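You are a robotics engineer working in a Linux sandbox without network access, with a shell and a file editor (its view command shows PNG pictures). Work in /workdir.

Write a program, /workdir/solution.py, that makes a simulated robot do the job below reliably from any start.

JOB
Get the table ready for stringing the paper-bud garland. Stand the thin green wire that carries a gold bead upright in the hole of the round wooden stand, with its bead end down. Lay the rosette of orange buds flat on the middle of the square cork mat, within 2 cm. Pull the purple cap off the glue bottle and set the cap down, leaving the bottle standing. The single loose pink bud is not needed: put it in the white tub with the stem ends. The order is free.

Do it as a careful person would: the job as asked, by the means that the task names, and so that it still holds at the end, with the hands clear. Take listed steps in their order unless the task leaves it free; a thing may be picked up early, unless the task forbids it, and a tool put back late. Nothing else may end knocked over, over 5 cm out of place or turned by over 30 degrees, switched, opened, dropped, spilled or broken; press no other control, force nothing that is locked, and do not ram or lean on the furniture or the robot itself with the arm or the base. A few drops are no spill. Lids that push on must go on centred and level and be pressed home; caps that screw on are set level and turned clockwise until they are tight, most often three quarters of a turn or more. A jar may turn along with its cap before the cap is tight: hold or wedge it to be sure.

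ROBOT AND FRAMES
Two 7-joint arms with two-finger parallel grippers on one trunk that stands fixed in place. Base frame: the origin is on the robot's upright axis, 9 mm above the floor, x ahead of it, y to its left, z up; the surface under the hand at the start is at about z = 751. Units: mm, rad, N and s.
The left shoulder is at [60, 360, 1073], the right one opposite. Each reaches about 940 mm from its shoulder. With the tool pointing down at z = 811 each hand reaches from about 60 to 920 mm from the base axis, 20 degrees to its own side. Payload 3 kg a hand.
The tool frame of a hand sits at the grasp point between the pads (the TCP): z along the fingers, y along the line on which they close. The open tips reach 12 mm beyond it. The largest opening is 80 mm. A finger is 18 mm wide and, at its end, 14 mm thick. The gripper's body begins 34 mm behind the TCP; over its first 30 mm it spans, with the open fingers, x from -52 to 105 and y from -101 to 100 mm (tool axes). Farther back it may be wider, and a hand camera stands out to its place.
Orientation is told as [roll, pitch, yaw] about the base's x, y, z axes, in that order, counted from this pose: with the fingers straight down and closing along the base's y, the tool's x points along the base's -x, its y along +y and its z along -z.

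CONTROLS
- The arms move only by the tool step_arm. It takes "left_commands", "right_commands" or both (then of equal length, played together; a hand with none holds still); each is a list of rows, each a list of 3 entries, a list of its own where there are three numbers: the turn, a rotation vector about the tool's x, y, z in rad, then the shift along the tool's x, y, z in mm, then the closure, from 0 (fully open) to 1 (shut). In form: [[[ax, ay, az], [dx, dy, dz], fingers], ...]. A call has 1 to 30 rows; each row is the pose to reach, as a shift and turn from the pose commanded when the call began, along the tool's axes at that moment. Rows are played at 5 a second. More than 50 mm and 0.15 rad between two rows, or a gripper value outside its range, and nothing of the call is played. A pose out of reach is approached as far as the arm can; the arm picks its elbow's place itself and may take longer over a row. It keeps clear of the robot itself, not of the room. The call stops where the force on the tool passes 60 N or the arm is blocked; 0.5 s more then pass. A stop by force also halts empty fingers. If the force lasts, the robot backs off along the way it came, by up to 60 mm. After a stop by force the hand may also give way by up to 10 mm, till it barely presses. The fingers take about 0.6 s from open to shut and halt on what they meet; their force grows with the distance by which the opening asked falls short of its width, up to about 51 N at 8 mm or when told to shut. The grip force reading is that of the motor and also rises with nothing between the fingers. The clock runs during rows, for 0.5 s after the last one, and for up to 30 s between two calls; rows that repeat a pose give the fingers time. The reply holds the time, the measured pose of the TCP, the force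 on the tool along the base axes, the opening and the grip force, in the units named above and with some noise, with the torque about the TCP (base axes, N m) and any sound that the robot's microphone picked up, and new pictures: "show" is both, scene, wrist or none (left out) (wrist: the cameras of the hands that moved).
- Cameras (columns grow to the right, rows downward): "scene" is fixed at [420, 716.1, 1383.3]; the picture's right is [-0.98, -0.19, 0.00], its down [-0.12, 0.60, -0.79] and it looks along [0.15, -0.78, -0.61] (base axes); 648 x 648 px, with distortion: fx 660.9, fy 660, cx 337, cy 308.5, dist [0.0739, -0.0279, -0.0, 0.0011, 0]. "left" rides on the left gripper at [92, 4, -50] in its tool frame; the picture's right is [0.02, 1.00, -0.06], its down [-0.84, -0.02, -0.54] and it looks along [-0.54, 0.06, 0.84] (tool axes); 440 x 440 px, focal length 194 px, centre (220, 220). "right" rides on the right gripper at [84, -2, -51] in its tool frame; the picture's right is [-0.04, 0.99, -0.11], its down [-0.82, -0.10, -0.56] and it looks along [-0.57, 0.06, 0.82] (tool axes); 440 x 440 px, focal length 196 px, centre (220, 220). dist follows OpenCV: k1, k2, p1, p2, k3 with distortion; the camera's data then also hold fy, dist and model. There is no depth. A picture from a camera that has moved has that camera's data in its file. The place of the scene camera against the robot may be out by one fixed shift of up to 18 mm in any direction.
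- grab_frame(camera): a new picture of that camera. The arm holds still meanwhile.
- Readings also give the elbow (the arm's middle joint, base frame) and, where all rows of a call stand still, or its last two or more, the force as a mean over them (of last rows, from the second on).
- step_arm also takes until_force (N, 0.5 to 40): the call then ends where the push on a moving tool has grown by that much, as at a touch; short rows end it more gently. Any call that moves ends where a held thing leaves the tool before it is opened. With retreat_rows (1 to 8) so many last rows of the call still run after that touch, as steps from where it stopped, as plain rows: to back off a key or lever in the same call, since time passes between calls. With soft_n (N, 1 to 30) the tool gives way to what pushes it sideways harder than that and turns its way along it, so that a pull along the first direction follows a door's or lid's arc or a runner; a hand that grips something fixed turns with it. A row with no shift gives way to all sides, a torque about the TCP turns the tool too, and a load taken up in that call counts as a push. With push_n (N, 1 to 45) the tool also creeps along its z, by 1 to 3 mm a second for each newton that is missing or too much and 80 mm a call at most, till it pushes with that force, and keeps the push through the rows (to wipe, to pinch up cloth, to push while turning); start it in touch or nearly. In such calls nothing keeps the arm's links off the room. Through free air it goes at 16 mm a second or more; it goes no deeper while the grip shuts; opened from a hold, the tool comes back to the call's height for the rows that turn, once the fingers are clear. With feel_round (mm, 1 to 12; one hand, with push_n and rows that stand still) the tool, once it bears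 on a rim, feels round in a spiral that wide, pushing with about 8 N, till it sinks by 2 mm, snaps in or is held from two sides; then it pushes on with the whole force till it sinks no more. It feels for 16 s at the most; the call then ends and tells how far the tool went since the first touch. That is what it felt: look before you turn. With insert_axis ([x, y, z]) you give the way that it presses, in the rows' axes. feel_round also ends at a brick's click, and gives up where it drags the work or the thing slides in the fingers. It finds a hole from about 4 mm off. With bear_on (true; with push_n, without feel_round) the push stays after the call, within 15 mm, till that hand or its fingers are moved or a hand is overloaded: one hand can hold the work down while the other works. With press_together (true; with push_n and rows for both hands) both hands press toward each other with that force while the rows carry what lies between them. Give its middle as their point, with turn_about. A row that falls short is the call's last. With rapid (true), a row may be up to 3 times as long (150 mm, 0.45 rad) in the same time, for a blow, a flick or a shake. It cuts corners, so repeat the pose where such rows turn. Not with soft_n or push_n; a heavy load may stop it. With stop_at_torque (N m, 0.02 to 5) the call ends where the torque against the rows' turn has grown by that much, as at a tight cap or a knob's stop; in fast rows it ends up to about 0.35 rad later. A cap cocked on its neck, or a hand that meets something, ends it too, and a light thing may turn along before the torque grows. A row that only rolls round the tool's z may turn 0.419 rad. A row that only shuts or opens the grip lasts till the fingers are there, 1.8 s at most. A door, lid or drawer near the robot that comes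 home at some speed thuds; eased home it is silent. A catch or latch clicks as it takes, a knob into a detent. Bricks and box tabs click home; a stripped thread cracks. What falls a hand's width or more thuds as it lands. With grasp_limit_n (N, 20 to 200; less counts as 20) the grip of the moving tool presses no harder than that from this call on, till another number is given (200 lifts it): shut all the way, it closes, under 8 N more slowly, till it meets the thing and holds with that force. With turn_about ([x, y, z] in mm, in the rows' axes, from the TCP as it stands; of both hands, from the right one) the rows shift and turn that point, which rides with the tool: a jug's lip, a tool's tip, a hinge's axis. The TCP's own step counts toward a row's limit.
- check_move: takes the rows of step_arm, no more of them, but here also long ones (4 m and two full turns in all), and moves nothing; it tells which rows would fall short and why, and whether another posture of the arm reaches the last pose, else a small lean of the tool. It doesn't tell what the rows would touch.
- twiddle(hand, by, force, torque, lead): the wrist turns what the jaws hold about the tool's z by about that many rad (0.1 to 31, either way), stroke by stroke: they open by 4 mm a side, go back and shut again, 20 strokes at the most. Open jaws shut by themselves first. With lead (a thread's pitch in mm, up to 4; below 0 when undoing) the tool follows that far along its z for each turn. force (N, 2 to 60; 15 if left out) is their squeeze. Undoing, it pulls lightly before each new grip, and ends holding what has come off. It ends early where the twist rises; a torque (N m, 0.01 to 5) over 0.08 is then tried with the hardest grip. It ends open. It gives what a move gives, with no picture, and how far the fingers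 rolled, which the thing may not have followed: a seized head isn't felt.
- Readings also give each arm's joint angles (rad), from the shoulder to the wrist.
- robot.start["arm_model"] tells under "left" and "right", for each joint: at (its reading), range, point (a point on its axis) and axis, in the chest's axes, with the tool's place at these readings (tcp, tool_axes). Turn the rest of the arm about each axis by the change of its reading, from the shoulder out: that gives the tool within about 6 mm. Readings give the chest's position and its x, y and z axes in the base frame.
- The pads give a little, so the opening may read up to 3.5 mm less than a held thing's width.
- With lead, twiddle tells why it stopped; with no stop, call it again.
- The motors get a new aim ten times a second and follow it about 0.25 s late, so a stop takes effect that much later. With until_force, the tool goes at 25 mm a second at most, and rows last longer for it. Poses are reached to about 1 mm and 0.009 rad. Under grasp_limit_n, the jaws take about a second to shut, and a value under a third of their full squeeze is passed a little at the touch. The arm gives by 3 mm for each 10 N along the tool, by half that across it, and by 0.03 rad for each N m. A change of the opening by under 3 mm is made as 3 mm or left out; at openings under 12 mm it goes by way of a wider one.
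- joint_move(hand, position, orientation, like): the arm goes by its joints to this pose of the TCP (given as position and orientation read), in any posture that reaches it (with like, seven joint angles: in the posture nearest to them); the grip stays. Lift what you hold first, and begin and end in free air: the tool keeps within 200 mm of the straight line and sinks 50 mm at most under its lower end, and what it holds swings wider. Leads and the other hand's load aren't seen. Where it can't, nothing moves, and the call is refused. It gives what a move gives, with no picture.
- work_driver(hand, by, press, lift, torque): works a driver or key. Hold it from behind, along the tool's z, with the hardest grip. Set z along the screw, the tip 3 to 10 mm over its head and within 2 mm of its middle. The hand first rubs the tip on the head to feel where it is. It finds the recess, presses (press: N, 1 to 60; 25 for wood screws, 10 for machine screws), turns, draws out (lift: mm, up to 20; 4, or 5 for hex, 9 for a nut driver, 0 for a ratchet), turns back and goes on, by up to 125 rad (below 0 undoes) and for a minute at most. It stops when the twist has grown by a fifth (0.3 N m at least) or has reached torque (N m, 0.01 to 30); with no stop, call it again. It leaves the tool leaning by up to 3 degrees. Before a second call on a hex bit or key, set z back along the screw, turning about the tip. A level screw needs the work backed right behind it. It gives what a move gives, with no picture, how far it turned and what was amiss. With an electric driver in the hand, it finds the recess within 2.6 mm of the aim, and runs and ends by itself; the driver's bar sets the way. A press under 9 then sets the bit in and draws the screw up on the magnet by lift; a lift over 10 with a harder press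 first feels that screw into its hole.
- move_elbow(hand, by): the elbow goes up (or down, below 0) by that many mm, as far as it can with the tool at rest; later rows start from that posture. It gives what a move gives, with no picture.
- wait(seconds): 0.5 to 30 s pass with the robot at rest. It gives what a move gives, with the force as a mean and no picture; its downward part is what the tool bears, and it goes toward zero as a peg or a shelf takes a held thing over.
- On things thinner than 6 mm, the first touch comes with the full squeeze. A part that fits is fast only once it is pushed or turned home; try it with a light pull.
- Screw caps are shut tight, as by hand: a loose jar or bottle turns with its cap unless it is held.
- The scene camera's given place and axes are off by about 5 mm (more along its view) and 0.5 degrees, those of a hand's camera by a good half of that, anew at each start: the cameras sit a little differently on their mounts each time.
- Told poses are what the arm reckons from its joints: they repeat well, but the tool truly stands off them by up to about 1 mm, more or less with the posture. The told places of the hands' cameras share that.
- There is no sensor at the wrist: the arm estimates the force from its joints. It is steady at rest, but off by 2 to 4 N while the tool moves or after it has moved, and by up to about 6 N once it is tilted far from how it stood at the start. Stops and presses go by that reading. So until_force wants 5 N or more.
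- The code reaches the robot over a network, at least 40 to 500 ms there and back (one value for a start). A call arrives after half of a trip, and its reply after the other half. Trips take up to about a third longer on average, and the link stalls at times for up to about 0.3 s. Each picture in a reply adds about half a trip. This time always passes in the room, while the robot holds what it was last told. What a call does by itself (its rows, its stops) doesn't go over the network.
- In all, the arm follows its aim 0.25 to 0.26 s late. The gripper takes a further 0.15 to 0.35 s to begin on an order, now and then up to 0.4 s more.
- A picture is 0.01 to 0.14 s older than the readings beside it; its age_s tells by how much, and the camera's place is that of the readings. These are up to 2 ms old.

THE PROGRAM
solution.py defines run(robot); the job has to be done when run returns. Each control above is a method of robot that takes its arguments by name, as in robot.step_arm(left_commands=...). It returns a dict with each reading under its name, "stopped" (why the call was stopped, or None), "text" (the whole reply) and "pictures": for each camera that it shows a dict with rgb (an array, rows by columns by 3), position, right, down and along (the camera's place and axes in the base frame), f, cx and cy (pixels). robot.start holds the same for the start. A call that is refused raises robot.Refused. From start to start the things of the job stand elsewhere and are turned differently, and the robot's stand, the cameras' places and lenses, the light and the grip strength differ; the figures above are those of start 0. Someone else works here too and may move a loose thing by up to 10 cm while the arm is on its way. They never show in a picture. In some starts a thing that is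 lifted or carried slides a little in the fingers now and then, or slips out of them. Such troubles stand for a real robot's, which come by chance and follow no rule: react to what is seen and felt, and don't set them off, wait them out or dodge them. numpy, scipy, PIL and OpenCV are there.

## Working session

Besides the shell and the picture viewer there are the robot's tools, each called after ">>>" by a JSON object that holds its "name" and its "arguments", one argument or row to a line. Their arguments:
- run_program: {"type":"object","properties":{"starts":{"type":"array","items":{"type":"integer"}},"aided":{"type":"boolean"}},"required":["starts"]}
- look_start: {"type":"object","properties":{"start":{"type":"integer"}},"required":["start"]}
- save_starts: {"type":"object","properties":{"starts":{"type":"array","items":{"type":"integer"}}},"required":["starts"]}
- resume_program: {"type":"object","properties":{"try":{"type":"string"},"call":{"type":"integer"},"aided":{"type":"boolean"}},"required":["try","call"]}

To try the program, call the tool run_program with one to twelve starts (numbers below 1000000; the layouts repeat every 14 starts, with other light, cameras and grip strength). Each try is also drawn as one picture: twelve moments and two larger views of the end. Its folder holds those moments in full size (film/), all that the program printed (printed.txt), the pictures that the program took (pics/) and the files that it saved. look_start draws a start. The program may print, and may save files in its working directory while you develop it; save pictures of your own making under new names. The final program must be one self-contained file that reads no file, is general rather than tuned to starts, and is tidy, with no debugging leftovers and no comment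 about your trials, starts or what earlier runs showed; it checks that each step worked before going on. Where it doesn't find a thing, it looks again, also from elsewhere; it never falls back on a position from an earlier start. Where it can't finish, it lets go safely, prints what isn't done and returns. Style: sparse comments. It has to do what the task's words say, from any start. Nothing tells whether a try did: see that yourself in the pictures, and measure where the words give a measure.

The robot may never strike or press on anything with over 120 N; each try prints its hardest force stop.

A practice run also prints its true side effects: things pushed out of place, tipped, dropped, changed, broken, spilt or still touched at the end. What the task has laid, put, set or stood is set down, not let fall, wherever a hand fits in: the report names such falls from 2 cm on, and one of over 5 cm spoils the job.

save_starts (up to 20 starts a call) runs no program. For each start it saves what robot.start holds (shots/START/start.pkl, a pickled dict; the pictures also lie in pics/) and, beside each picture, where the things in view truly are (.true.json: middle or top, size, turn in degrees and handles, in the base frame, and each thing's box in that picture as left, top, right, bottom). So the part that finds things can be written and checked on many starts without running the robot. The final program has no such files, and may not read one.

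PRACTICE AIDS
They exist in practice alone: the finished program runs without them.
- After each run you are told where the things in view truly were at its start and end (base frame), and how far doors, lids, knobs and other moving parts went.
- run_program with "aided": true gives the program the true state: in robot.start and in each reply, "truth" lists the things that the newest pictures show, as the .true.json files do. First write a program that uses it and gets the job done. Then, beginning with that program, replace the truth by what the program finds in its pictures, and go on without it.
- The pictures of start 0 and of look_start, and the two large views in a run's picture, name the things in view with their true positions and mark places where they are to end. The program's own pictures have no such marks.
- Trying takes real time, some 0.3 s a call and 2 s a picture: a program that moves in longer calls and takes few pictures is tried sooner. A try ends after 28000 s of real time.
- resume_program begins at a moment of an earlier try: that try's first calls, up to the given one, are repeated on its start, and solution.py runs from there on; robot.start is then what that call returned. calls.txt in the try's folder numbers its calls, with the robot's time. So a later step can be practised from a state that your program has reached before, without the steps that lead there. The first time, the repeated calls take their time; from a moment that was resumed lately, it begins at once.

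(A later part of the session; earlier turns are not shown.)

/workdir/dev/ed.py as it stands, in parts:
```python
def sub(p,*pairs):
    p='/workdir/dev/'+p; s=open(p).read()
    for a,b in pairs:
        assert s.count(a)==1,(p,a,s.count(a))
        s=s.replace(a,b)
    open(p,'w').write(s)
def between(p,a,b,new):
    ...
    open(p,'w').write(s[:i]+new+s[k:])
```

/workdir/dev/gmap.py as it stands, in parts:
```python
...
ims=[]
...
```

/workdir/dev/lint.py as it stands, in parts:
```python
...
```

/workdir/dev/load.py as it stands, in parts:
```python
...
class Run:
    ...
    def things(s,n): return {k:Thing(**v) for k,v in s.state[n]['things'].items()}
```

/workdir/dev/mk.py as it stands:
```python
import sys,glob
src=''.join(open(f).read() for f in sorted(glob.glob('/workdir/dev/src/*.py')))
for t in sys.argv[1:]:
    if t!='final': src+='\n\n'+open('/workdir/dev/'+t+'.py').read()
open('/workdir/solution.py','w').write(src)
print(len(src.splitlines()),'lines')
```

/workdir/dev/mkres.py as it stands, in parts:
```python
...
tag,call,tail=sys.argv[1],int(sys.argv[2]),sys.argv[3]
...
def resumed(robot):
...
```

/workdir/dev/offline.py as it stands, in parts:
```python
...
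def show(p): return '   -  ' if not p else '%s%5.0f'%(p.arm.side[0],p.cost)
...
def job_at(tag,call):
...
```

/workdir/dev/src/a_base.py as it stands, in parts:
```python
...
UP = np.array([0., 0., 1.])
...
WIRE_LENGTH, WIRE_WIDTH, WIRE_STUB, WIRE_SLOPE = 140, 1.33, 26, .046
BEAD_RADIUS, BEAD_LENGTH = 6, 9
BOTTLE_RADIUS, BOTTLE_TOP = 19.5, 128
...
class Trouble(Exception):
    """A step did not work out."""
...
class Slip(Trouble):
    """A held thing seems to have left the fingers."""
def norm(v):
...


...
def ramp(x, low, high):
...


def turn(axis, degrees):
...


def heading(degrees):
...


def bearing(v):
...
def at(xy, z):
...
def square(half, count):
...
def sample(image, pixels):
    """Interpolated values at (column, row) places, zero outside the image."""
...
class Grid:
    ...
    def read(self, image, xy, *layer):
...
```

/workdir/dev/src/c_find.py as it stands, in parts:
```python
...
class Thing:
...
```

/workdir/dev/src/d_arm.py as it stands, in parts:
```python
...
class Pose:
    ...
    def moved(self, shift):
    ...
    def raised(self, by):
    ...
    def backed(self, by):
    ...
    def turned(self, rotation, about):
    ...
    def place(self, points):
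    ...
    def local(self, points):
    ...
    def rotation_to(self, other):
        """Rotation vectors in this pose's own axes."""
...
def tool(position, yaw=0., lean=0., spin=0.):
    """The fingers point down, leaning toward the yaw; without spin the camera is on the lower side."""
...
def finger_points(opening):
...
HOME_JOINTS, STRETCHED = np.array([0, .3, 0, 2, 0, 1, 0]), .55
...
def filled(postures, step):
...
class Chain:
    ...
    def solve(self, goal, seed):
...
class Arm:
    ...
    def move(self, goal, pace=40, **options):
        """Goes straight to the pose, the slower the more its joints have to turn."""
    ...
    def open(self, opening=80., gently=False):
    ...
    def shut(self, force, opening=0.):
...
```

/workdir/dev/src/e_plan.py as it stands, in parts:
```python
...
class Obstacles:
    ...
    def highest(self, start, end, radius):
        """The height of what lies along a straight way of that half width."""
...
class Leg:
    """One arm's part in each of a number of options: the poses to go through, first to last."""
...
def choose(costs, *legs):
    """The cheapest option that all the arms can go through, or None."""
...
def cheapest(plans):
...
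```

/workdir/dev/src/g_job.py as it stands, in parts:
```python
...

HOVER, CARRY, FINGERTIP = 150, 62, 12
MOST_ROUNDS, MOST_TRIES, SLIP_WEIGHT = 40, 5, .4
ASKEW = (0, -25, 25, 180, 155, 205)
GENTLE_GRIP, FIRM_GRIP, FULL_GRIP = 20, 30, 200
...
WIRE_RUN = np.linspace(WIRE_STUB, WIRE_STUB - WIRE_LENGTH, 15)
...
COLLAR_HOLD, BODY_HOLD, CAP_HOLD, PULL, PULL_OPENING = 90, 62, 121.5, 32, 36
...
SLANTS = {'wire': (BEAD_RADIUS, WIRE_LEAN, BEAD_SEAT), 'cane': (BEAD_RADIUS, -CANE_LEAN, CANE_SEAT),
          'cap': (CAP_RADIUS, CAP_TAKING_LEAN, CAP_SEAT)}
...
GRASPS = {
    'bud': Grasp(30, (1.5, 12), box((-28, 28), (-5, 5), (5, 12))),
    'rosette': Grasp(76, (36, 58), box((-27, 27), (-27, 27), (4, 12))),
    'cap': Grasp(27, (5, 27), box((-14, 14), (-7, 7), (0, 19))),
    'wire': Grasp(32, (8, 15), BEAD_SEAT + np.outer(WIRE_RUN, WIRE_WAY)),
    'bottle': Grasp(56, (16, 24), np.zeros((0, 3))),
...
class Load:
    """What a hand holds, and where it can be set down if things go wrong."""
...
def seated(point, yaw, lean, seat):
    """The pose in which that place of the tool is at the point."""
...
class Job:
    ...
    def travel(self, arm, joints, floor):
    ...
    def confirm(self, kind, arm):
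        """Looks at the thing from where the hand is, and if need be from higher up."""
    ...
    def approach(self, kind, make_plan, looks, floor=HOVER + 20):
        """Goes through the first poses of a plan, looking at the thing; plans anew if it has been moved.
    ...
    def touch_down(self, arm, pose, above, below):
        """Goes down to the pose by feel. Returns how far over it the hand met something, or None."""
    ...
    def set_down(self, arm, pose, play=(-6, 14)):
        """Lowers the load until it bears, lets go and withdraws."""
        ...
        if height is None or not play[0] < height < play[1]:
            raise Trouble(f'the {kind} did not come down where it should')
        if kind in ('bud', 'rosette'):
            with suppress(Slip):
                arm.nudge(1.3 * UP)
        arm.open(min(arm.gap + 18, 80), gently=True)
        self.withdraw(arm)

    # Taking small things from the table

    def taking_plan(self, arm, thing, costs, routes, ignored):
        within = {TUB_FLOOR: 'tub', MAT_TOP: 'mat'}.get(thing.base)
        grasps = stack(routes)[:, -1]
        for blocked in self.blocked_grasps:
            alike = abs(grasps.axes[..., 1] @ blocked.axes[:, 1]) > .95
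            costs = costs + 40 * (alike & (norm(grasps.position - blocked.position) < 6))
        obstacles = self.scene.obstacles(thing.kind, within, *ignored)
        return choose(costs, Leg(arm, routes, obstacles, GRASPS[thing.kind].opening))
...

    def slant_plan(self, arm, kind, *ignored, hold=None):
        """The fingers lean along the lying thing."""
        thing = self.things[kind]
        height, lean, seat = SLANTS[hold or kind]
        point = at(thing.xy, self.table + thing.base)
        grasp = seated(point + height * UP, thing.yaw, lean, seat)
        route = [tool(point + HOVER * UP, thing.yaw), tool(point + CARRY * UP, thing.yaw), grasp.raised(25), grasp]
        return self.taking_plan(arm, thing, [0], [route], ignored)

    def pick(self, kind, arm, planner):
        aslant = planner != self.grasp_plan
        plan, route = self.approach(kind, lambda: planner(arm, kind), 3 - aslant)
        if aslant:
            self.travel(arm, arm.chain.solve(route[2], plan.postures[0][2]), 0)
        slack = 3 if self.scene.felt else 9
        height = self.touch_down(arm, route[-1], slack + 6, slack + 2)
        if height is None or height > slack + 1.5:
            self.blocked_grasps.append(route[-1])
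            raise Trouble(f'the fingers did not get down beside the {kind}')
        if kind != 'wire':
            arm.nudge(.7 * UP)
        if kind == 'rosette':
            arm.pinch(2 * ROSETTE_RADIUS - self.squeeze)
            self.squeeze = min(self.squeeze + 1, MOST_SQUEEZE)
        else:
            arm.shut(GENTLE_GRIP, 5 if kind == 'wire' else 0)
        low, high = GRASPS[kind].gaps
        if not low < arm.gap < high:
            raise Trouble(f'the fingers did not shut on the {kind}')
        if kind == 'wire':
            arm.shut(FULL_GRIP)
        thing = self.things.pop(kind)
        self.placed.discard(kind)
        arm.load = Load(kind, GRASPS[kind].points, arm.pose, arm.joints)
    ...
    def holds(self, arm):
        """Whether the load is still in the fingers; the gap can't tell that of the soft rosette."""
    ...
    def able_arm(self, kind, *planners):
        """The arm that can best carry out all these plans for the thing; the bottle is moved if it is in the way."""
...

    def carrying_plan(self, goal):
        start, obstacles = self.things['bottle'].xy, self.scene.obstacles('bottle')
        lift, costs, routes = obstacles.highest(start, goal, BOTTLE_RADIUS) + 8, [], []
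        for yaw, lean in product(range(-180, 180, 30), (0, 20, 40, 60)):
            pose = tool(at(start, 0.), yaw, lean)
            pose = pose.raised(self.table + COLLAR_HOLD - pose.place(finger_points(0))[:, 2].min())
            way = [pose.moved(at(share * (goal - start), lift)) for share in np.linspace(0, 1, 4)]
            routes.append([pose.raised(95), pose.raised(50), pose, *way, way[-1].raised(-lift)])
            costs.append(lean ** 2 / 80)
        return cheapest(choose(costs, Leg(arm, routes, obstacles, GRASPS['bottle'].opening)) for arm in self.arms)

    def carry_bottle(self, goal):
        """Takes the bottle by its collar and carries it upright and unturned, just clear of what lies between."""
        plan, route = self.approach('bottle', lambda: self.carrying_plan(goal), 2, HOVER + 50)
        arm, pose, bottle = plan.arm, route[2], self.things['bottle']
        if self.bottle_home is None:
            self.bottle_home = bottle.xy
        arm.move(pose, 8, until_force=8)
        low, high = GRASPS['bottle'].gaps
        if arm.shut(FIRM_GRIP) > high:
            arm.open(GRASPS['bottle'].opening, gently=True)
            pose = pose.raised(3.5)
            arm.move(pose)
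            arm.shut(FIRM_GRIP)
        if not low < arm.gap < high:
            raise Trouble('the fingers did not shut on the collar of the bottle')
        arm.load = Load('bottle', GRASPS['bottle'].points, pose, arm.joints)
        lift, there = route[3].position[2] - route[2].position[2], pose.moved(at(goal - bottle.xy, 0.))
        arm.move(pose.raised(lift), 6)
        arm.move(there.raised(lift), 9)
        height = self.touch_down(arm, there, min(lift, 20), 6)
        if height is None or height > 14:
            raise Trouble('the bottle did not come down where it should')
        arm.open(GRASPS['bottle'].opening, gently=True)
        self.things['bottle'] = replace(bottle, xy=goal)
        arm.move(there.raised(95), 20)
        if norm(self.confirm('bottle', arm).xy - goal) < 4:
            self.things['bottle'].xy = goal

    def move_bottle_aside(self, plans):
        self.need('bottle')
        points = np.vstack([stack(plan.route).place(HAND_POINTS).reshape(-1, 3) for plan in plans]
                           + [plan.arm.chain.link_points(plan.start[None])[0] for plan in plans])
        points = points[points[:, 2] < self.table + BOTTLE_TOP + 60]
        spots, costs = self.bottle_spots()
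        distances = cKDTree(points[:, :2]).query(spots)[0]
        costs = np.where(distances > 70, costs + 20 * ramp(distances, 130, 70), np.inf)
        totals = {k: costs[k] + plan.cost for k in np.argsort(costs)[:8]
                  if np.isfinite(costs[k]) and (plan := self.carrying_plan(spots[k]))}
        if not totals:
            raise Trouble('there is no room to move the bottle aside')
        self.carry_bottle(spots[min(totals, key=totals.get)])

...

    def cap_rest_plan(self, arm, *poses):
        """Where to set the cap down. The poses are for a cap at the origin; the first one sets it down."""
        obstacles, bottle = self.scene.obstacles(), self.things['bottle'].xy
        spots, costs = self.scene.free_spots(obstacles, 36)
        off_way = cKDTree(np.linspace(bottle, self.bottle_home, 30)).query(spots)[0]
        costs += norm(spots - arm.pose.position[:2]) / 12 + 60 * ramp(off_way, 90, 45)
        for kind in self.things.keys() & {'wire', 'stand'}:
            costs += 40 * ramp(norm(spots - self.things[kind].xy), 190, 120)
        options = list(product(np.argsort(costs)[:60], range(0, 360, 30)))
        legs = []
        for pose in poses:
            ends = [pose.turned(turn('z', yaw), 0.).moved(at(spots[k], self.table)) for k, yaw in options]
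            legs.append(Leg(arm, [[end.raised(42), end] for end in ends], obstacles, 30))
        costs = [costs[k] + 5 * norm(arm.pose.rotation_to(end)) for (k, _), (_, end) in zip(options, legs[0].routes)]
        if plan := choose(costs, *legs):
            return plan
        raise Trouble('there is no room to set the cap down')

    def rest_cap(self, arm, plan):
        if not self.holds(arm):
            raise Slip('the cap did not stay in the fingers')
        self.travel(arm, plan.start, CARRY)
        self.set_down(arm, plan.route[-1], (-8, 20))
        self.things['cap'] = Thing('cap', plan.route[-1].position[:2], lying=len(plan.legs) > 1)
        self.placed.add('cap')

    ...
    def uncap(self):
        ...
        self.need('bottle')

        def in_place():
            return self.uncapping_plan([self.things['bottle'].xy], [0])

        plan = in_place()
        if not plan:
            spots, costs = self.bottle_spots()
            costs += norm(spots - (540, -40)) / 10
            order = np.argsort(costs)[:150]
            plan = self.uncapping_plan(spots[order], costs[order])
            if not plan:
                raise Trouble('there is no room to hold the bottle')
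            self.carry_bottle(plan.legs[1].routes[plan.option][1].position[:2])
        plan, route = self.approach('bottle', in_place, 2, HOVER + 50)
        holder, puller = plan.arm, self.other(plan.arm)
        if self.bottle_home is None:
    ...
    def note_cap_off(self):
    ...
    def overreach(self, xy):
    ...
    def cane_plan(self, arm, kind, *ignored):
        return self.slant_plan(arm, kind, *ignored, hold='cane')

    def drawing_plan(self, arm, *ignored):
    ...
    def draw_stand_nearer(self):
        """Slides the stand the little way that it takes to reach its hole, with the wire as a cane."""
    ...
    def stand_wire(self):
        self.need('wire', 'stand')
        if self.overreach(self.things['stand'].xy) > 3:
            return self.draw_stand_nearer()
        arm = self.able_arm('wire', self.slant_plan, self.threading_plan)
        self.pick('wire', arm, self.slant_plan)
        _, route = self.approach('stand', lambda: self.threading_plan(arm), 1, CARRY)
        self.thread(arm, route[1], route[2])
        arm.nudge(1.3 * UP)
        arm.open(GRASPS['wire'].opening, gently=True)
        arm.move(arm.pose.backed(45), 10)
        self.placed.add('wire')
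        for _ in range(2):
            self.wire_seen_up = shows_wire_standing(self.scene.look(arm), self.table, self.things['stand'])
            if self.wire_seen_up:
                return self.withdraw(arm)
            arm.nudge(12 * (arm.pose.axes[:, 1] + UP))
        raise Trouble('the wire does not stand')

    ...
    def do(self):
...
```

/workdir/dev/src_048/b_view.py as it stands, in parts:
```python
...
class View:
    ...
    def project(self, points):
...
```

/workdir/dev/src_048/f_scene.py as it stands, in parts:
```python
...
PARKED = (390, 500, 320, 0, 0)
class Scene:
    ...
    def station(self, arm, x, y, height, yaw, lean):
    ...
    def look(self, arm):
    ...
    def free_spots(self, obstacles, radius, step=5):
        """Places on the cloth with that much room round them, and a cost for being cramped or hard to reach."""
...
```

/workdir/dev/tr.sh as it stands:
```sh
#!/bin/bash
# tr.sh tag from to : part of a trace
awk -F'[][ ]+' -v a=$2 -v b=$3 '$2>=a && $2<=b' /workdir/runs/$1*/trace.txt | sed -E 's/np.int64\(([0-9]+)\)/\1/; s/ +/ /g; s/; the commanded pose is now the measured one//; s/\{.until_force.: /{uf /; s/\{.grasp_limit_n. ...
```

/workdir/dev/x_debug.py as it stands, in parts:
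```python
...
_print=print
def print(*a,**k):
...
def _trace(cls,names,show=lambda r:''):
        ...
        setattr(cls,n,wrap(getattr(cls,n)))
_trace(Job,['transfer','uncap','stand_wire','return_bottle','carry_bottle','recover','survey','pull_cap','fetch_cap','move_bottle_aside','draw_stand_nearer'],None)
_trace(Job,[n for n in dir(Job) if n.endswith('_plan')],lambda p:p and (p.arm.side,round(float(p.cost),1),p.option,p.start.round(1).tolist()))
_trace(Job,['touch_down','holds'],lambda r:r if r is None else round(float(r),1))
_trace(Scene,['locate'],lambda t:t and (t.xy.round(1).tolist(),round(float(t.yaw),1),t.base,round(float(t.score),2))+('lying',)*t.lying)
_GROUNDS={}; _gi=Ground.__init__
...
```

```bash
cd /workdir && cat > dev/t_bot.py <<'E'
def run(robot):
    j,r=resumed(robot); a=j.arms[1]
    pose=a.pose; a.shut(FIRM_GRIP,18.)
    a.load=Load('bottle',GRASPS['bottle'].points,pose,a.joints)
    a.move(pose.raised(8),6)
    try: a.move(pose.moved(np.array([93.,-193.,8.])),9)
    except Trouble as e: print('T',e)
    j.link.call(r.wait,seconds=1)
    _print(open('trace.txt').read())
E
grep -h "locate bottle" runs/053_start152/trace.txt | head -1; python dev/mkres.py 053_start152 210 t_bot; dev/tr.sh 048_start118 186 192; grep -B6 -A3 "inhand" runs/052_start139/trace.txt | grep -E "bottle.*inhand|gap 2[01]\.|gap 1[0-9]\.[0-9] 2" | sed -E 's/ +/ /g' | cut -c1-130 | head -30
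```

```text
[ 13    27]   < locate bottle ([751.6, -286.5], 0.0, 0, 0.86) (0.5s)
1951 lines
186 r 8 {uf 8} [ 541.8 -179.9 856.1] gap 55.5 0.1 F [ 0.8 -1. 2.6] 
187 r 4 {gl 30} [ 541.8 -179.9 856.1] gap 20.7 30.4 F [ 1.5 -1. 2.6] 
187 truth bottle [541.0, -180.0, 817.0] -87.0 0 
188 r 7 [ 541.1 -179.3 892.2] gap 20.7 31.3 F [-0.3 0.2 -2.4] 
188 truth bottle [540.0, -180.0, 853.0] -88.0 0 inhand [ 1.3 -0.1 39.2]
189 r 26 [ 593.2 -227. 891.2] gap 2.2 0.0 F [-2.7 -0.7 -0.9] stopped in row 9 (right hand): the held thing left the tool
189 truth bottle [579.0, -207.0, 817.0] -91.0 0 inhand [ 2.4 24.3 74.2]
189 PRINT Could not put the bottle back: the right hand stopped in row 9 (right hand): the held thing left the tool.
189 >> recover
190 wait {'seconds': 1} 
190 < holds right 0.0 (0.0s)
191 r 5 [ 593.4 -227.2 891.3] gap 30.0 0.2 F [-1.8 -0.7 -0.1] 
192 r 4 [ 593.4 -227.4 936.4] gap 30.0 0.0 F [-0.3 -0.1 -1.5] 
192 >> survey
[ 97 179] r 4 {'grasp_limit_n': 30} [ 808.4 -135.6 870.5] gap 20.9 29.2 F [-1.8 0.6 0.5] q [ 0.3 1. 0. 1. -0. 1.1 0.3] 
[ 98 180] r 3 [ 808.4 -135.3 877.3] gap 20.9 29.9 F [-0.3 -0.9 -0.1] q [ 0.3 1. 0. 1. -0. 1.1 0.3] 
[ 98 180] truth bottle [807.0, -136.0, 837.0] -83.0 0 inhand [ 1.4 -0.7 40.3]
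[ 99 186] r 18 [ 660.1 -119.9 878.9] gap 20.9 29.4 F [ 0.3 -0.1 -0.9] q [ 0.4 0.5 0. 1.8 -0. 0.8 0.4] 
[ 99 186] truth bottle [659.0, -120.0, 838.0] -83.0 0 inhand [ 1.1 -0.1 40.9]
[100 188] r 3 [ 660.1 -120. 878.3] gap 20.9 29.8 F [ 0.2 0. -0.8] q [ 0.4 0.5 0. 1.8 -0. 0.8 0.4] 
[100 188] truth bottle [659.0, -121.0, 838.0] -83.0 0 inhand [ 1.1 -1. 40.3]
[101 192] r 15 {'until_force': 5} [ 660.7 -119.7 870.5] gap 20.9 29.1 F [-0.7 -0.8 0.3] q [ 0.4 0.5 0. 1.8 -0. 0.8 0.4] TOUCH
[101 192] truth bottle [659.0, -120.0, 830.0] -83.0 0 inhand [ 1.7 -0.3 40.5]
[212 428] r 4 {'grasp_limit_n': 30} [ 659.9 -120.8 870. ] gap 20.9 28.8 F [-0.6 1.3 0.1] q [ 0.4 0.5 0. 1.8 -0. 0.8 0.9] 
[213 430] r 3 [ 660.2 -120.5 878.1] gap 20.5 26.4 F [-0.2 -1.5 -1.2] q [ 0.4 0.5 0. 1.8 -0. 0.8 0.9] 
[213 430] truth bottle [660.0, -121.0, 830.0] -81.0 0 inhand [ 0.1 -0.3 48.1]
[214 436] r 18 [ 808.3 -135.7 878.3] gap 20.0 30.6 F [-1.1 0.2 0.2] q [ 0.3 1. 0. 1. -0. 1.1 0.8] 
[214 436] truth bottle [799.0, -131.0, 830.0] -80.0 0 inhand [10.4 -0.7 48.3]
[215 438] r 3 [ 808.3 -135.7 878.3] gap 20.0 30.4 F [-1. 0.3 0. ] q [ 0.3 1. 0. 1. -0. 1.1 0.8] 
[216 440] r 15 {'until_force': 5} [ 808.5 -136.5 878.2] gap 20.0 30.0 F [-0.6 0.6 0.4] q [ 0.3 1. 0. 1. -0. 1.1 0.8] TOUCH
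[217 442] r 15 {'until_force': 5} [ 808.1 -136.2 878.2] gap 20.0 29.9 F [-1.1 -0.1 0.8] q [ 0.3 1. 0. 1. -0. 1.1 0.8] TOUCH
[217 442] truth bottle [798.0, -131.0, 830.0] -80.0 0 inhand [11.3 -0.6 48.2]
```

>>> {"name": "resume_program", "arguments": {
  "try": "053_start152",
  "call": 210,
  "aided": true
}}

```text
start 152: the program ran to its end; ended at 452 s after 4 calls; force stops 0; side effects: glue is still touched; picture: runs/054_start152/film.png
truly, at the start (base frame, mm): garland wire middle [464.0, 136.0, 765.0], turned -89.0 degrees; wire stand middle [851.0, 52.0, 775.0], turned -100.0 degrees; bud rosette middle [443.0, 11.0, 765.0], turned 97.0 degrees; cork mat top [658.0, 70.0, 767.0], turned -76.0 degrees; glue bottle middle [752.0, -287.0, 823.0], turned 159.0 degrees; dyed paper bud middle [394.0, 450.0, 763.0], turned 47.0 degrees; white tub middle [673.0, 289.0, 777.0], turned -93.0 degrees; glue cap middle [752.0, -287.0, 877.0], turned 159.0 degrees; awl middle [661.0, -258.0, 768.0], turned -84.0 degrees; cork mat middle [658.0, 70.0, 764.0], turned -73.0 degrees; bud rosette middle [854.0, -137.0, 769.0], turned -67.0 degrees; bud rosette middle [846.0, -72.0, 769.0], turned -84.0 degrees; medium-stemmed paper bud middle [712.0, 421.0, 768.0], turned 66.0 degrees; long-stemmed paper bud middle [733.0, 407.0, 768.0], turned -8.0 degrees; steel tray middle [880.0, -101.0, 768.0], turned -84.0 degrees; medium-stemmed paper bud middle [735.0, 414.0, 768.0], turned -28.0 degrees
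truly, at the end (base frame, mm): garland wire middle [851.0, 53.0, 836.0], turned 58.0 degrees; wire stand middle [851.0, 53.0, 775.0], turned -100.0 degrees; bud rosette middle [657.0, 70.0, 771.0], turned 90.0 degrees; cork mat top [658.0, 70.0, 767.0], turned -76.0 degrees; glue bottle middle [741.0, -282.0, 825.0], turned 160.0 degrees; dyed paper bud middle [684.0, 296.0, 765.0], turned 28.0 degrees; white tub middle [672.0, 289.0, 777.0], turned -93.0 degrees; awl middle [660.0, -258.0, 768.0], turned -82.0 degrees; bud rosette middle [854.0, -137.0, 769.0], turned -67.0 degrees; steel tray middle [880.0, -101.0, 768.0], turned -84.0 degrees; bud rosette middle [846.0, -72.0, 769.0], turned -84.0 degrees; desk fan speed dial middle [996.0, -170.0, 808.0], turned to 0.0 degrees (shut 0.0, open 120.0); desk fan vanes middle [1005.0, -175.0, 952.0], turned to 0.0 degrees (shut 0.0, open 180.0); bud rosette middle [906.0, -66.0, 769.0], turned -50.0 degrees; desk fan middle [1049.0, -203.0, 904.0], turned -122.0 degrees; desk fan cord middle [1056.0, -69.0, 771.0]
truly, parts that move: desk fan vanes turns from 0 (shut) to 180 (open) degrees: 0 at the start, 0 to 0 on the way, 0 at the end; desk fan speed dial turns from 0 (shut) to 120 (open) degrees: 0 at the start, 0 to 0 on the way, 0 at the end
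[  1   426] r 4 {'grasp_limit_n': 30} [ 662.9 -100.8  863.3] gap 21.0 10.6 F [-0.5  0.1  2.2] q [ 0.4  0.6  0.   1.8 -0.   0.8  0.9] 
[  1   426]    truth bottle [663.0, -101.0, 823.0] 159.0 0 
[  2   429] r 3  [ 663.1 -101.1  870.9] gap 21.0 10.5 F [ 0.6  2.2 -1.7] q [ 0.4  0.6  0.   1.8 -0.   0.8  0.9] 
[  2   429]    truth bottle [662.0, -101.0, 831.0] 159.0 0 inhand [ 1.  -0.5 39.9]
[  3   438] r 25  [ 755.9 -293.5  871. ] gap 21.0 11.1 F [-1.1  1.1 -1.4] q [ 0.1  0.7 -0.   1.6  0.   0.9  0.6] 
[  3   438]    truth bottle [741.0, -282.0, 825.0] 160.0 18 inhand [18.7  2.4 46. ]
[  4   441] wait {'seconds': 1}
```

```bash
cd /workdir; for d in runs/05[0-3]*; do n=$(basename $d); g=$(grep -E "grasp_limit_n.: 200" $d/trace.txt | sed -E 's/^\[ *[0-9]+ +[0-9]+\] (.).*gap ([0-9]+)\.[0-9] ([0-9]+)\..*/\1\2:\3/' | tr '\n' ' '); echo "${n##*start} $g"; done | cut -c1-110
```

```text
112 l36:27 r11:28 r11:17 r11:17 
114 l36:24 r10:24 r11:18 r11:18 
116 l37:33 r10:33 l10:33 l11:34 
117 l36:51 r9:50 r10:51 r11:50 r11:50 r11:51 r10:51 r11:50 r11:50 r10:50 r10:50 r11:51 r10:51 
121 r37:50 l10:49 l10:50 
124 l37:46 r10:47 l11:47 
125 l36:32 r9:32 r11:19 
126 l36:46 r10:47 r10:46 r10:46 r10:46 r10:47 r10:47 
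127 l35:37 r10:37 l11:37 
128 l37:38 r10:38 r10:39 r11:38 
129 l36:33 r9:32 l10:33 l11:33 
130 l37:27 r10:28 l11:18 l11:17 
131 l36:32 r10:33 r11:20 r11:20 
132 l35:42 r9:41 l11:42 
133 l35:45 r9:47 l10:47 
134 l36:58 r10:57 l10:58 
135 r37:55 l10:55 l10:55 
136 l37:35 r10:35 l11:36 
129 l36:33 r9:33 l11:20 
131 l36:32 r10:32 r11:20 
137 l35:65 r10:66 l10:66 
138 l35:56 r9:57 l10:57 
139 l35:50 r10:51 l10:51 
140 l36:37 r11:36 r10:37 r11:36 
141 l37:39 r10:39 l11:38 
142 l36:43 r10:42 r10:43 r10:43 
143 l35:60 r9:60 l11:60 
144 l36:66 r9:65 r10:65 l10:65 
145 l35:54 r9:53 r11:53 
146 l36:44 r9:44 l10:44 
147 l36:45 r9:46 l10:46 
148 l36:49 r10:49 l10:49 
149 r36:47 l11:47 l10:47 
150 l35:55 r10:55 l10:54 l11:54 
151 l36:53 r10:53 l10:53 
152 l37:29 r11:29 l11:17 
153 l37:25 r9:25 l11:16 
154 l36:33 r11:33 r10:33 r11:20 r11:20 r11:20 r11:19 
155 l35:39 r10:38 l11:38 
156 l36:66 r10:65 r10:66 r10:66 
157 l37:33 r9:33 l11:32 
158 l36:59 r10:59 r10:59 r10:58 l11:59 l11:58 
```

```bash
cd /workdir && python - <<'E'
import re,glob
for d in sorted(glob.glob('runs/05[0-3]*')):
    s=int(d.split('start')[1]); L=open(d+'/trace.txt').read().splitlines(); out=[]
    for i,l in enumerate(L):
        if "'grasp_limit_n': 30" in l:
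            P=[[float(x) for x in re.search(r'\[\s*(-?[\d.]+)\s+(-?[\d.]+)\s+(-?[\d.]+)\s*\] gap',m).groups()] for m in L[i:i+14] if re.search(r'\] gap',m)]
            out.append('(%d,%d)->(%d,%d) lift %d'%(*P[0][:2],*P[min(4,len(P)-1)][:2],P[1][2]-P[0][2]))
    o=[re.search(r"carrying_plan \('(.)\w+', ([\d.]+), (?:np.int64\()?(\d+)",l) for l in L if 'carrying_plan (' in l]
    if out: print('L%d'%(s%14),s,*out,'lean',int(o[-1].group(3))%4*20)
E
python dev/offline.py; python dev/gmap.py 052_start146 200
```

```text
L0 112 (809,-97)->(599,-159) lift 8 (598,-159)->(808,-95) lift 8 lean 0
L2 114 (717,-254)->(600,-179) lift 8 (599,-179)->(716,-256) lift 7 lean 0
L9 121 (520,-74)->(720,-199) lift 28 (719,-198)->(520,-76) lift 28 lean 0
L12 124 (751,-287)->(640,-99) lift 7 (641,-99)->(752,-287) lift 8 lean 0
L13 125 (807,-135)->(700,-100) lift 7 (700,-99)->(808,-135) lift 7 lean 0
L0 126 (807,-98)->(560,-139) lift 8 (562,-138)->(808,-95) lift 8 lean 0
L1 127 (747,-304)->(640,-139) lift 7 (641,-141)->(748,-304) lift 7 lean 0
L2 128 (716,-254)->(519,-119) lift 8 (520,-119)->(716,-256) lift 8 lean 0
L6 132 (704,-326)->(479,-120) lift 35 (478,-119)->(703,-329) lift 31 lean 0
L9 135 (521,-74)->(439,-159) lift 8 (439,-159)->(523,-75) lift 8 lean 0
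L12 138 (749,-284)->(640,-119) lift 8 (641,-120)->(748,-284) lift 11 lean 0
L13 139 (808,-135)->(660,-119) lift 6 (659,-120)->(808,-136) lift 8 lean 0
L0 140 (809,-97)->(599,-159) lift 8 (598,-160)->(808,-96) lift 7 lean 0
L1 141 (749,-303)->(640,-140) lift 7 (639,-139)->(748,-304) lift 7 lean 0
L2 142 (716,-254)->(601,-180) lift 7 (604,-181)->(716,-255) lift 7 lean 0
L6 146 (703,-327)->(479,-120) lift 35 (480,-119)->(703,-328) lift 35 lean 0
L9 149 (520,-73)->(479,259) lift 19 (479,260)->(520,-76) lift 7 lean 0
L12 152 (751,-285)->(660,-99) lift 8 (663,-100)->(689,-157) lift 8 lean 0
L13 153 (809,-137)->(700,-99) lift 7 (698,-99)->(807,-135) lift 7 lean 0
L0 154 (807,-96)->(560,-140) lift 6 (562,-139)->(808,-96) lift 8 lean 0
L1 155 (748,-306)->(639,-140) lift 8 (640,-140)->(748,-303) lift 7 lean 0
L2 156 (718,-254)->(540,-139) lift 7 (537,-140)->(720,-255) lift 7 lean 0
 0 bud l    3    -   ros l   14 r   13 mat l    8 r    8 wire l   17 r   16 nb l   17 r   16 thr    -      -   nb    -      -   cap    -  
 1 bud l   18 r   81 ros l   13 r   12 mat l    8 r    8 wire l   20 r   18 nb l   20 r   18 thr l   12 r   12 nb l   12 r   12 cap    -  
 2 bud l   11    -   ros l    8 r    8 mat l    8 r    7 wire l   15 r   15 nb l   15 r   15 thr    -      -   nb    -      -   cap    -  
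 3 bud l   12    -   ros l   20 r   20 mat l    9 r    9 wire l   17 r   16 nb l   17 r   16 thr l   12 r   16 nb l   12 r   13 cap l   23
 4 bud l    7    -   ros l   10 r    9 mat l    7 r    7 wire l   15 r   15 nb l   15 r   15 thr    -      -   nb    -      -   cap l   23
 5 bud l    5    -   ros l   11 r   12 mat l    6 r    7 wire l   18 r   14 nb l   18 r   14 thr l   15 r   14 nb l   12 r   13 cap l   24
 6 bud l    8 r   19 ros l   14 r   14 mat l    7 r    7 wire l   18 r   17 nb l   18 r   17 thr l   12 r    8 nb l   12 r    8 cap    -  
 7 bud l   12 r   13 ros l   19 r   18 mat l    9 r    9 wire l   25 r   27 nb l   25 r   27 thr l   12 r   11 nb l   12 r   11 cap l   23
 8 bud l   22 r   18 ros l   17 r   16 mat l    9 r    8 wire l   24 r   24 nb l   24 r   24 thr l   16    -   nb l   16    -   cap l   28
 9 bud l    5    -   ros l   12 r   11 mat l    9 r    8 wire    -      -   nb l   18 r   20 thr l   14 r   12 nb l   13 r   11 cap r   25
10 bud l    6 r    9 ros l   30 r   31 mat l    7 r    7 wire l   14 r   14 nb l   14 r   14 thr l   20    -   nb l   20    -   cap l   17
11 bud l    7    -   ros l   14 r   14 mat l    8 r    9 wire l   20 r   18 nb l   20 r   18 thr l   13 r   17 nb l   13 r   11 cap r   23
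12 bud l   32    -   ros l   12 r   11 mat l    6 r    6 wire l   14 r   12 nb l   14 r   12 thr l    9 r   13 nb l    9 r   13 cap    -  
13 bud l    9 r   15 ros l   23 r   94 mat l   12 r   10 wire l   29 r   30 nb l   29 r   30 thr l   17 r   11 nb l   17 r   11 cap    -  
```

View /workdir/view/a.png

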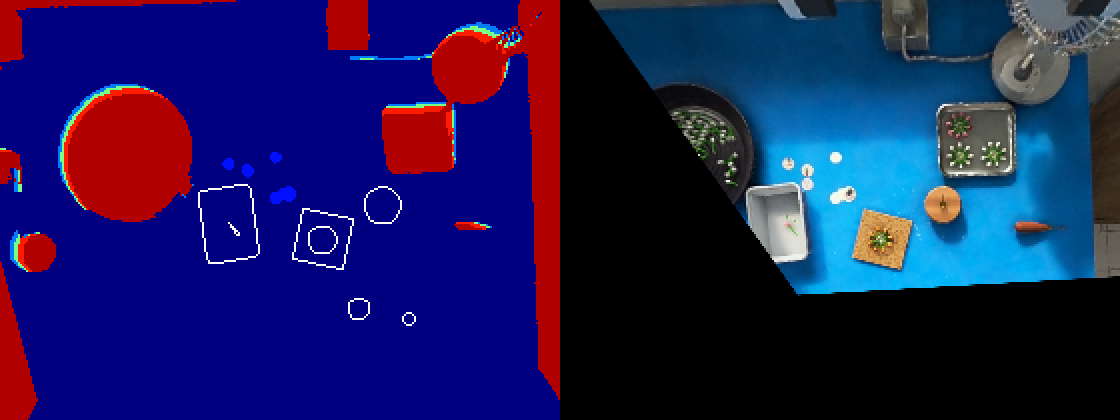

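```bash
cd /workdir && rm -rf dev/src_053 && cp -r dev/src dev/src_053 && cat dev/ed.py && sed -n 1,119p dev/src/b_view.py | grep -nE "def |violet" && python - <<'E'
import sys; sys.path.insert(0,'dev')
from ed import *
between('src/g_job.py','    def carrying_plan(self, goal):','    def move_bottle_aside(self, plans):','''    def carrying_plan(self, goal):
        """The way bends round what lies between if it can, and the fingers close along it."""
        start, obstacles = self.things['bottle'].xy, self.scene.obstacles('bottle')
        course, ways, costs, routes = bearing(goal - start), [], [], []
        for share, bulge in product((.3, .7), (0, -20, 20, -40, 40, -70, 70)):
            corner = start + share * (goal - start) + bulge * heading(course + 90)
            lift = 5 + 1.1 * max(obstacles.highest(end, corner, BOTTLE_RADIUS) for end in (start, goal))
            ways.append((lift + abs(bulge) / 12, lift, corner))
        ways = sorted(ways, key=lambda way: way[0])[:3] + ways[:1]
        for (cost, lift, corner), angle, lean in product(ways, range(0, 360, 30), (0, 20, 40, 60)):
            pose = tool(at(start, 0.), course + angle, lean)
            pose = pose.raised(self.table + COLLAR_HOLD - pose.place(finger_points(0))[:, 2].min())
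            way = [pose.moved(at(xy - start, lift))
                   for xy in (start, (start + corner) / 2, corner, (corner + goal) / 2, goal)]
            routes.append([pose.raised(95), pose.raised(50), pose, *way, way[-1].raised(-lift)])
            costs.append(cost + lean ** 2 / 80 + 14 * abs(heading(angle)[0]))
        return cheapest(choose(costs, Leg(arm, routes, obstacles, GRASPS['bottle'].opening)) for arm in self.arms)

    def collar_in_picture(self, arm):
        view = self.scene.look(arm)
        pixels = view.project(arm.pose.position) + square(45, 61)
        return np.average(pixels, 0, sample(view.violet, pixels) + 1e-6)

    def grip_collar(self, arm, pose):
        arm.move(pose, 8, until_force=8)
        low, high = GRASPS['bottle'].gaps
        if arm.shut(FIRM_GRIP) > high:
            arm.open(GRASPS['bottle'].opening, gently=True)
            pose = pose.raised(3.5)
            arm.move(pose)
            arm.shut(FIRM_GRIP)
        if not low < arm.gap < high:
            raise Trouble('the fingers did not shut on the collar of the bottle')
        arm.load = Load('bottle', GRASPS['bottle'].points, pose, arm.joints)
        return pose

    def carry_bottle(self, goal):
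        """Carries the bottle by its collar, just clear of the table; sets it down early if it slides in the fingers."""
        plan, route = self.approach('bottle', lambda: self.carrying_plan(goal), 2, HOVER + 50)
        arm, bottle, obstacles = plan.arm, self.things['bottle'], self.scene.obstacles('bottle')
        if self.bottle_home is None:
            self.bottle_home = bottle.xy
        pose, lift = self.grip_collar(arm, route[2]), route[3].position[2] - route[2].position[2]
        seat = self.collar_in_picture(arm)
        for xy in filled([bottle.xy, route[5].position[:2], goal], 24):
            there = pose.moved(at(xy - bottle.xy, 0.))
            arm.move(there.raised(lift), 7)
            self.things['bottle'] = replace(bottle, xy=xy)
            if not self.holds(arm):
                raise Slip('the bottle has left the fingers')
            if not obstacles.highest(xy, xy, BOTTLE_RADIUS):
                arm.load.refuge = there
                if norm(self.collar_in_picture(arm) - seat) > 3:
                    break
        height = self.touch_down(arm, there, min(lift, 20), 6)
        if height is None or height > 14 and there is not arm.load.refuge:
            raise Trouble('the bottle did not come down where it should')
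        arm.open(GRASPS['bottle'].opening, gently=True)
        arm.move(there.raised(95), 20)
        if norm(self.confirm('bottle', arm).xy - xy) < 4:
            self.things['bottle'].xy = xy
        if norm(xy - goal) > 1:
            raise Slip('the bottle slid in the fingers')

''')
sub('src/g_job.py',("5 if kind == 'wire' else 0","6.5 if kind == 'wire' else 0"))
sub('x_debug.py',("_trace(Scene,['locate']","_trace(Job,['collar_in_picture'],lambda r:r)\n_trace(Scene,['locate']"))
E
cat > dev/t_bot.py <<'E'
def run(robot):
    j,r=resumed(robot); j.bottle_home=np.array([751.6,-286.5]); j.note_cap_off(); j.wire_seen_up=True
    j.do()
    _print(''.join(l[:125]+'\n' for l in open('trace.txt') if 'collar_in' in l or 'truth bottle' in l or 'carrying' in l).replace('\n\n','\n'))
E
python dev/mkres.py 053_start152 201 t_bot
```

```text
def sub(p,*pairs):
    p='/workdir/dev/'+p; s=open(p).read()
    for a,b in pairs:
        assert s.count(a)==1,(p,a,s.count(a))
        s=s.replace(a,b)
    open(p,'w').write(s)
def between(p,a,b,new):
    p='/workdir/dev/'+p; s=open(p).read(); i=s.index(a); k=s.index(b,i) if b else len(s)
    open(p,'w').write(s[:i]+new+s[k:])
8:    def __init__(self, picture, side, mount):
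22:        self.violet = ramp(r - g, -.05, .04) * ramp(b - r, 0, .1) * ramp(b - g, .2, .35)
28:    def remount(self, mount):
33:    def distort(self, n):
42:    def project(self, points):
47:    def ray(self, pixels):
53:    def on_plane(self, pixels, z):
57:    def read(self, image, points):
60:    def framed(self, pixels):
63:    def pixel_size(self, point):
66:    def spots(self, image, z, least, most):
76:    def islands(self, z, least, most):
83:    def edges(self, points, image, reach, count=56):
97:    def fit(self, parts, xy, z, yaw=None, reaches=(14, 8, 4, 3)):
99:        def placed(points, guess):
102:        def misfit(guess):
1977 lines
```

>>> {"name": "resume_program", "arguments": {
  "try": "053_start152",
  "call": 201,
  "aided": true
}}

```text
start 152: the program ran to its end; ended at 575 s after 88 calls; force stops 0; side effects: none; picture: runs/055_start152/film.png
truly, at the start (base frame, mm): garland wire middle [464.0, 136.0, 765.0], turned -89.0 degrees; wire stand middle [851.0, 52.0, 775.0], turned -100.0 degrees; bud rosette middle [443.0, 11.0, 765.0], turned 97.0 degrees; cork mat top [658.0, 70.0, 767.0], turned -76.0 degrees; glue bottle middle [752.0, -287.0, 823.0], turned 159.0 degrees; dyed paper bud middle [394.0, 450.0, 763.0], turned 47.0 degrees; white tub middle [673.0, 289.0, 777.0], turned -93.0 degrees; glue cap middle [752.0, -287.0, 877.0], turned 159.0 degrees; awl middle [661.0, -258.0, 768.0], turned -84.0 degrees; cork mat middle [658.0, 70.0, 764.0], turned -73.0 degrees; bud rosette middle [854.0, -137.0, 769.0], turned -67.0 degrees; bud rosette middle [846.0, -72.0, 769.0], turned -84.0 degrees; medium-stemmed paper bud middle [712.0, 421.0, 768.0], turned 66.0 degrees; long-stemmed paper bud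 middle [733.0, 407.0, 768.0], turned -8.0 degrees; steel tray middle [880.0, -101.0, 768.0], turned -84.0 degrees; medium-stemmed paper bud middle [735.0, 414.0, 768.0], turned -28.0 degrees
truly, at the end (base frame, mm): garland wire middle [851.0, 53.0, 836.0], turned 58.0 degrees; wire stand middle [851.0, 53.0, 775.0], turned -100.0 degrees; bud rosette middle [657.0, 70.0, 771.0], turned 90.0 degrees; cork mat top [658.0, 70.0, 767.0], turned -76.0 degrees; glue bottle middle [752.0, -289.0, 823.0], turned 160.0 degrees; dyed paper bud middle [684.0, 296.0, 765.0], turned 28.0 degrees; white tub middle [672.0, 289.0, 777.0], turned -93.0 degrees; steel dish middle [598.0, 617.0, 775.0], turned -84.0 degrees; medium-stemmed paper bud middle [715.0, 494.0, 769.0], turned -34.0 degrees
truly, parts that move: desk fan vanes turns from 0 (shut) to 180 (open) degrees: 0 at the start, 0 to 0 on the way, 0 at the end; desk fan speed dial turns from 0 (shut) to 120 (open) degrees: 0 at the start, 0 to 0 on the way, 0 at the end
0.2 41.4]
[ 20   431]   < collar_in_picture right [211.5 283.1] (1.2s)
[ 21   434]    truth bottle [671.0, -120.0, 828.0] 159.0 0 inhand [ 0.5 -0.2 40.4]
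[ 22   435]   < collar_in_picture right [212. 283.] (1.1s)
[ 23   437]    truth bottle [680.0, -139.0, 823.0] 160.0 0 inhand [ 0.3  0.  45.9]
[ 24   438]    truth bottle [680.0, -139.0, 824.0] 160.0 0 
[ 24   438]   < collar_in_picture right [211.  275.8] (1.0s)
[ 25   441]    truth bottle [680.0, -139.0, 823.0] 160.0 0 inhand [ 0.3 -0.1 46. ]
[ 28   449]    truth bottle [679.0, -138.0, 823.0] 160.0 0 
[ 42   471]   < carrying_plan ('right', 32.2, np.int64(12), [0.3, 0.4, 0.0, 1.7, -0.0, 1.0, -0.1]) (0.4s)
[ 42   472]   < carrying_plan ('right', 32.2, np.int64(12), [0.3, 0.4, 0.0, 1.7, -0.0, 1.0, -0.1]) (0.4s)
[ 53   492]   < collar_in_picture right [211.1 283. ] (1.2s)
[ 54   494]    truth bottle [680.0, -139.0, 828.0] 160.0 0 inhand [-0.1 -0.1 40.8]
[ 55   495]   < collar_in_picture right [211.3 283.3] (1.2s)
[ 56   498]    truth bottle [687.0, -153.0, 828.0] 159.0 1 inhand [-0.1 -0.2 41. ]
[ 57   500]   < collar_in_picture right [211.4 282.8] (1.2s)
[ 58   502]    truth bottle [693.0, -169.0, 828.0] 159.0 0 inhand [ 0.5 -0.4 40.7]
[ 59   504]   < collar_in_picture right [211.1 282.7] (1.2s)
[ 60   506]    truth bottle [701.0, -184.0, 828.0] 159.0 1 inhand [-0.1 -0.4 40.5]
[ 61   508]   < collar_in_picture right [211.2 283. ] (1.2s)
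[ 62   510]    truth bottle [701.0, -184.0, 827.0] 160.0 0 inhand [ 0.4 -0.5 41.4]
[ 63   511]   < collar_in_picture right [211.4 282.9] (1.2s)
[ 64   514]    truth bottle [711.0, -205.0, 828.0] 159.0 0 inhand [ 0.4 -0.4 41.2]
[ 65   516]   < collar_in_picture right [211.4 282.9] (1.3s)
[ 66   519]    truth bottle [722.0, -225.0, 827.0] 159.0 0 inhand [-0.  -0.  40.8]
[ 67   520]   < collar_in_picture right [210.9 282.4] (1.2s)
[ 68   523]    truth bottle [731.0, -247.0, 829.0] 159.0 1 inhand [ 0.1 -0.6 40.5]
[ 69   524]    truth bottle [730.0, -246.0, 829.0] 160.0 1 
[ 69   524]   < collar_in_picture right [210.7 282.5] (1.2s)
[ 70   527]    truth bottle [741.0, -267.0, 827.0] 160.0 0 inhand [ 0.4 -0.1 41.1]
[ 71   528]   < collar_in_picture right [210.6 282.7] (1.1s)
[ 72   532]    truth bottle [752.0, -288.0, 828.0] 160.0 0 inhand [ 0.6  0.  41.2]
[ 73   533]   < collar_in_picture right [211.5 283.1] (1.6s)
[ 74   536]    truth bottle [752.0, -288.0, 828.0] 160.0 1 inhand [-0.2 -0.1 40.4]
[ 75   540]    truth bottle [752.0, -289.0, 823.0] 160.0 0 inhand [ 0.4 -0.5 41. ]
```

```bash
cd /workdir && python - <<'E'
import sys; sys.path.insert(0,'dev')
from ed import *
sub('src/g_job.py',("height > 14 and there is not arm.load.refuge","height > 14"))
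between('src/g_job.py','    def slant_plan(self','    def pick(self','''    def slant_plan(self, arm, kind, *ignored, holds=(), turns=(0,)):
        """The fingers lean along the lying thing."""
        thing, costs, routes = self.things[kind], [], []
        point = at(thing.xy, self.table + thing.base)
        for hold, angle in product(holds or [kind], turns):
            height, lean, seat = SLANTS[hold]
            over, grasp = tool(point, thing.yaw + angle), seated(point + height * UP, thing.yaw + angle, lean, seat)
            routes += [[over.raised(HOVER), over.raised(CARRY), grasp.raised(25), grasp],
                       [grasp.backed(70).raised(70), grasp.raised(CARRY - FINGERTIP), grasp.raised(25), grasp]]
            costs += [80 * heading(angle)[1] ** 2 + extra for extra in (0, 15)]
        return self.taking_plan(arm, thing, costs, routes, ignored)

''')
between('src/g_job.py','    def cap_rest_plan(self','    def rest_cap(self','''    def cap_rest_plan(self, arm, *poses):
        spots, costs = self.scene.free_spots(self.scene.obstacles(), 36)
        off_way = cKDTree(np.linspace(self.things['bottle'].xy, self.bottle_home, 30)).query(spots)[0]
        costs += 60 * ramp(off_way, 90, 45)
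        for kind in self.things.keys() & {'wire', 'stand'}:
            costs += 40 * ramp(norm(spots - self.things[kind].xy), 190, 120)
        return self.rest_plan(arm, 'cap', spots, costs, poses)

''')
sub('src/g_job.py',('''    # Taking small things from the table
''','''    def rest_plan(self, arm, kind, spots, costs, poses):
        """Where to set a thing down. The poses are for one at the origin; the first sets it down, others take it."""
        obstacles, costs = self.scene.obstacles(), costs + norm(spots - arm.pose.position[:2]) / 12
        options = list(product(np.argsort(costs)[:60], range(0, 360, 30)))
        legs = []
        for pose in poses:
            ends = [pose.turned(turn('z', yaw), 0.).moved(at(spots[k], self.table)) for k, yaw in options]
            legs.append(Leg(arm, [[end.raised(42), end] for end in ends], obstacles, 30))
        costs = [costs[k] + 5 * norm(arm.pose.rotation_to(end)) for (k, _), (_, end) in zip(options, legs[0].routes)]
        if plan := choose(costs, *legs):
            return plan
        raise Trouble(f'there is no room to set the {kind} down')

    # Taking small things from the table
'''),
("""        return self.slant_plan(arm, kind, *ignored, hold='cane')
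""","""        return self.slant_plan(arm, kind, *ignored, holds=['cane'])

    def askew_plan(self, arm, kind, *ignored):
        turns = np.add.outer((0, 180), (0, -22, 22, -44, 44)).ravel()
        return self.slant_plan(arm, kind, *ignored, holds=['wire', 'cane'], turns=turns)

    def lay_wire_anew(self):
        \"\"\"Takes the bead from whatever side it can, and lays the wire where there is room all round it.\"\"\"
        arm = self.able_arm('wire', self.askew_plan)
        wire = self.pick('wire', arm, self.askew_plan)
        line = at(wire.xy + np.outer(WIRE_RUN, heading(wire.yaw)), self.table + wire.base)
        bead = at(wire.xy, line[0, 2] + BEAD_RADIUS)
        arm.load.points = arm.load.refuge.local(line)
        poses = [arm.load.refuge] + [seated(bead, wire.yaw, *SLANTS[hold][1:]) for hold in ('wire', 'cane')]
        spots, costs = self.scene.free_spots(self.scene.obstacles(), WIRE_LENGTH / 2 - 10)
        costs = 3 * costs + norm(spots - HANDY_PLACE) / 6
        plan = self.rest_plan(arm, 'wire', spots, costs, [pose.moved(-line.mean(0)) for pose in poses])
        self.travel(arm, plan.start, CARRY)
        self.set_down(arm, plan.route[-1])
"""),
("costs += norm(spots - (540, -40)) / 10","costs += norm(spots - HANDY_PLACE) / 10"),
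("HOVER, CARRY, FINGERTIP = 150, 62, 12\n","HOVER, CARRY, FINGERTIP = 150, 62, 12\nHANDY_PLACE = (540, -40)\n"),
("""        if self.overreach(self.things['stand'].xy) > 3:
            return self.draw_stand_nearer()
""","""        far = self.overreach(self.things['stand'].xy) > 3
        taking, using = (self.cane_plan, self.drawing_plan) if far else (self.slant_plan, self.threading_plan)
        if able := [arm for arm in self.arms if using(arm, 'wire', 'bottle')]:
            direct = cheapest(taking(arm, 'wire', 'bottle') for arm in able)
            askew = cheapest(self.askew_plan(arm, 'wire', 'bottle') for arm in self.arms)
            if askew and (not direct or direct.cost > askew.cost + 70):
                return self.lay_wire_anew()
        if far:
            return self.draw_stand_nearer()
"""))
sub('x_debug.py',("'draw_stand_nearer']","'draw_stand_nearer','lay_wire_anew']"))
E
python dev/lint.py; cat > /tmp/t.py <<'E'
import sys; sys.path.insert(0,'/workdir/dev')
from offline import *
j=job_at('053_start154',373)
for a in j.arms:
    P=j.scene.station(a,*PARKED); j.link.readings[a.side+'_joint angles']=a.chain.solve(P,HOME_JOINTS); j.link.readings[a.side+'_position']=P.position
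for xy in [(822,-27),(850,0),(870,20),(780,-60),(760,40)]:
  out=[]
  for yaw in range(0,360,45):
    j.things['wire']=Thing('wire',np.array(xy,float),yaw)
    out.append(show(cheapest(j.slant_plan(a,'wire') for a in j.arms))+'/'+show(cheapest(j.askew_plan(a,'wire') for a in j.arms)))
  print(xy,*out)
E
python /tmp/t.py
```

```text
unused: ['__getitem__']
(822, -27)    -  /l   30 r   28/r   28    -  /l   41    -  /l   31    -  /l   30    -  /r   28    -  /l   41 l   31/l   31
(850, 0)    -  /l   31    -  /r   44    -  /l  103    -  /l   42    -  /l   31    -  /r   44    -  /l  103    -  /l   42
(870, 20)    -  /l   44    -  /   -      -  /   -      -  /l   44    -  /l   44    -  /   -      -  /   -      -  /l   44
(780, -60)    -  /r   55    -  /r   23    -  /r   23    -  /r   18    -  /r   55    -  /r   23    -  /r   23    -  /r   18
(760, 40)    -  /   -      -  /r   42 r   26/r   26    -  /r   65    -  /   -      -  /r   42    -  /r   26    -  /r   65
```

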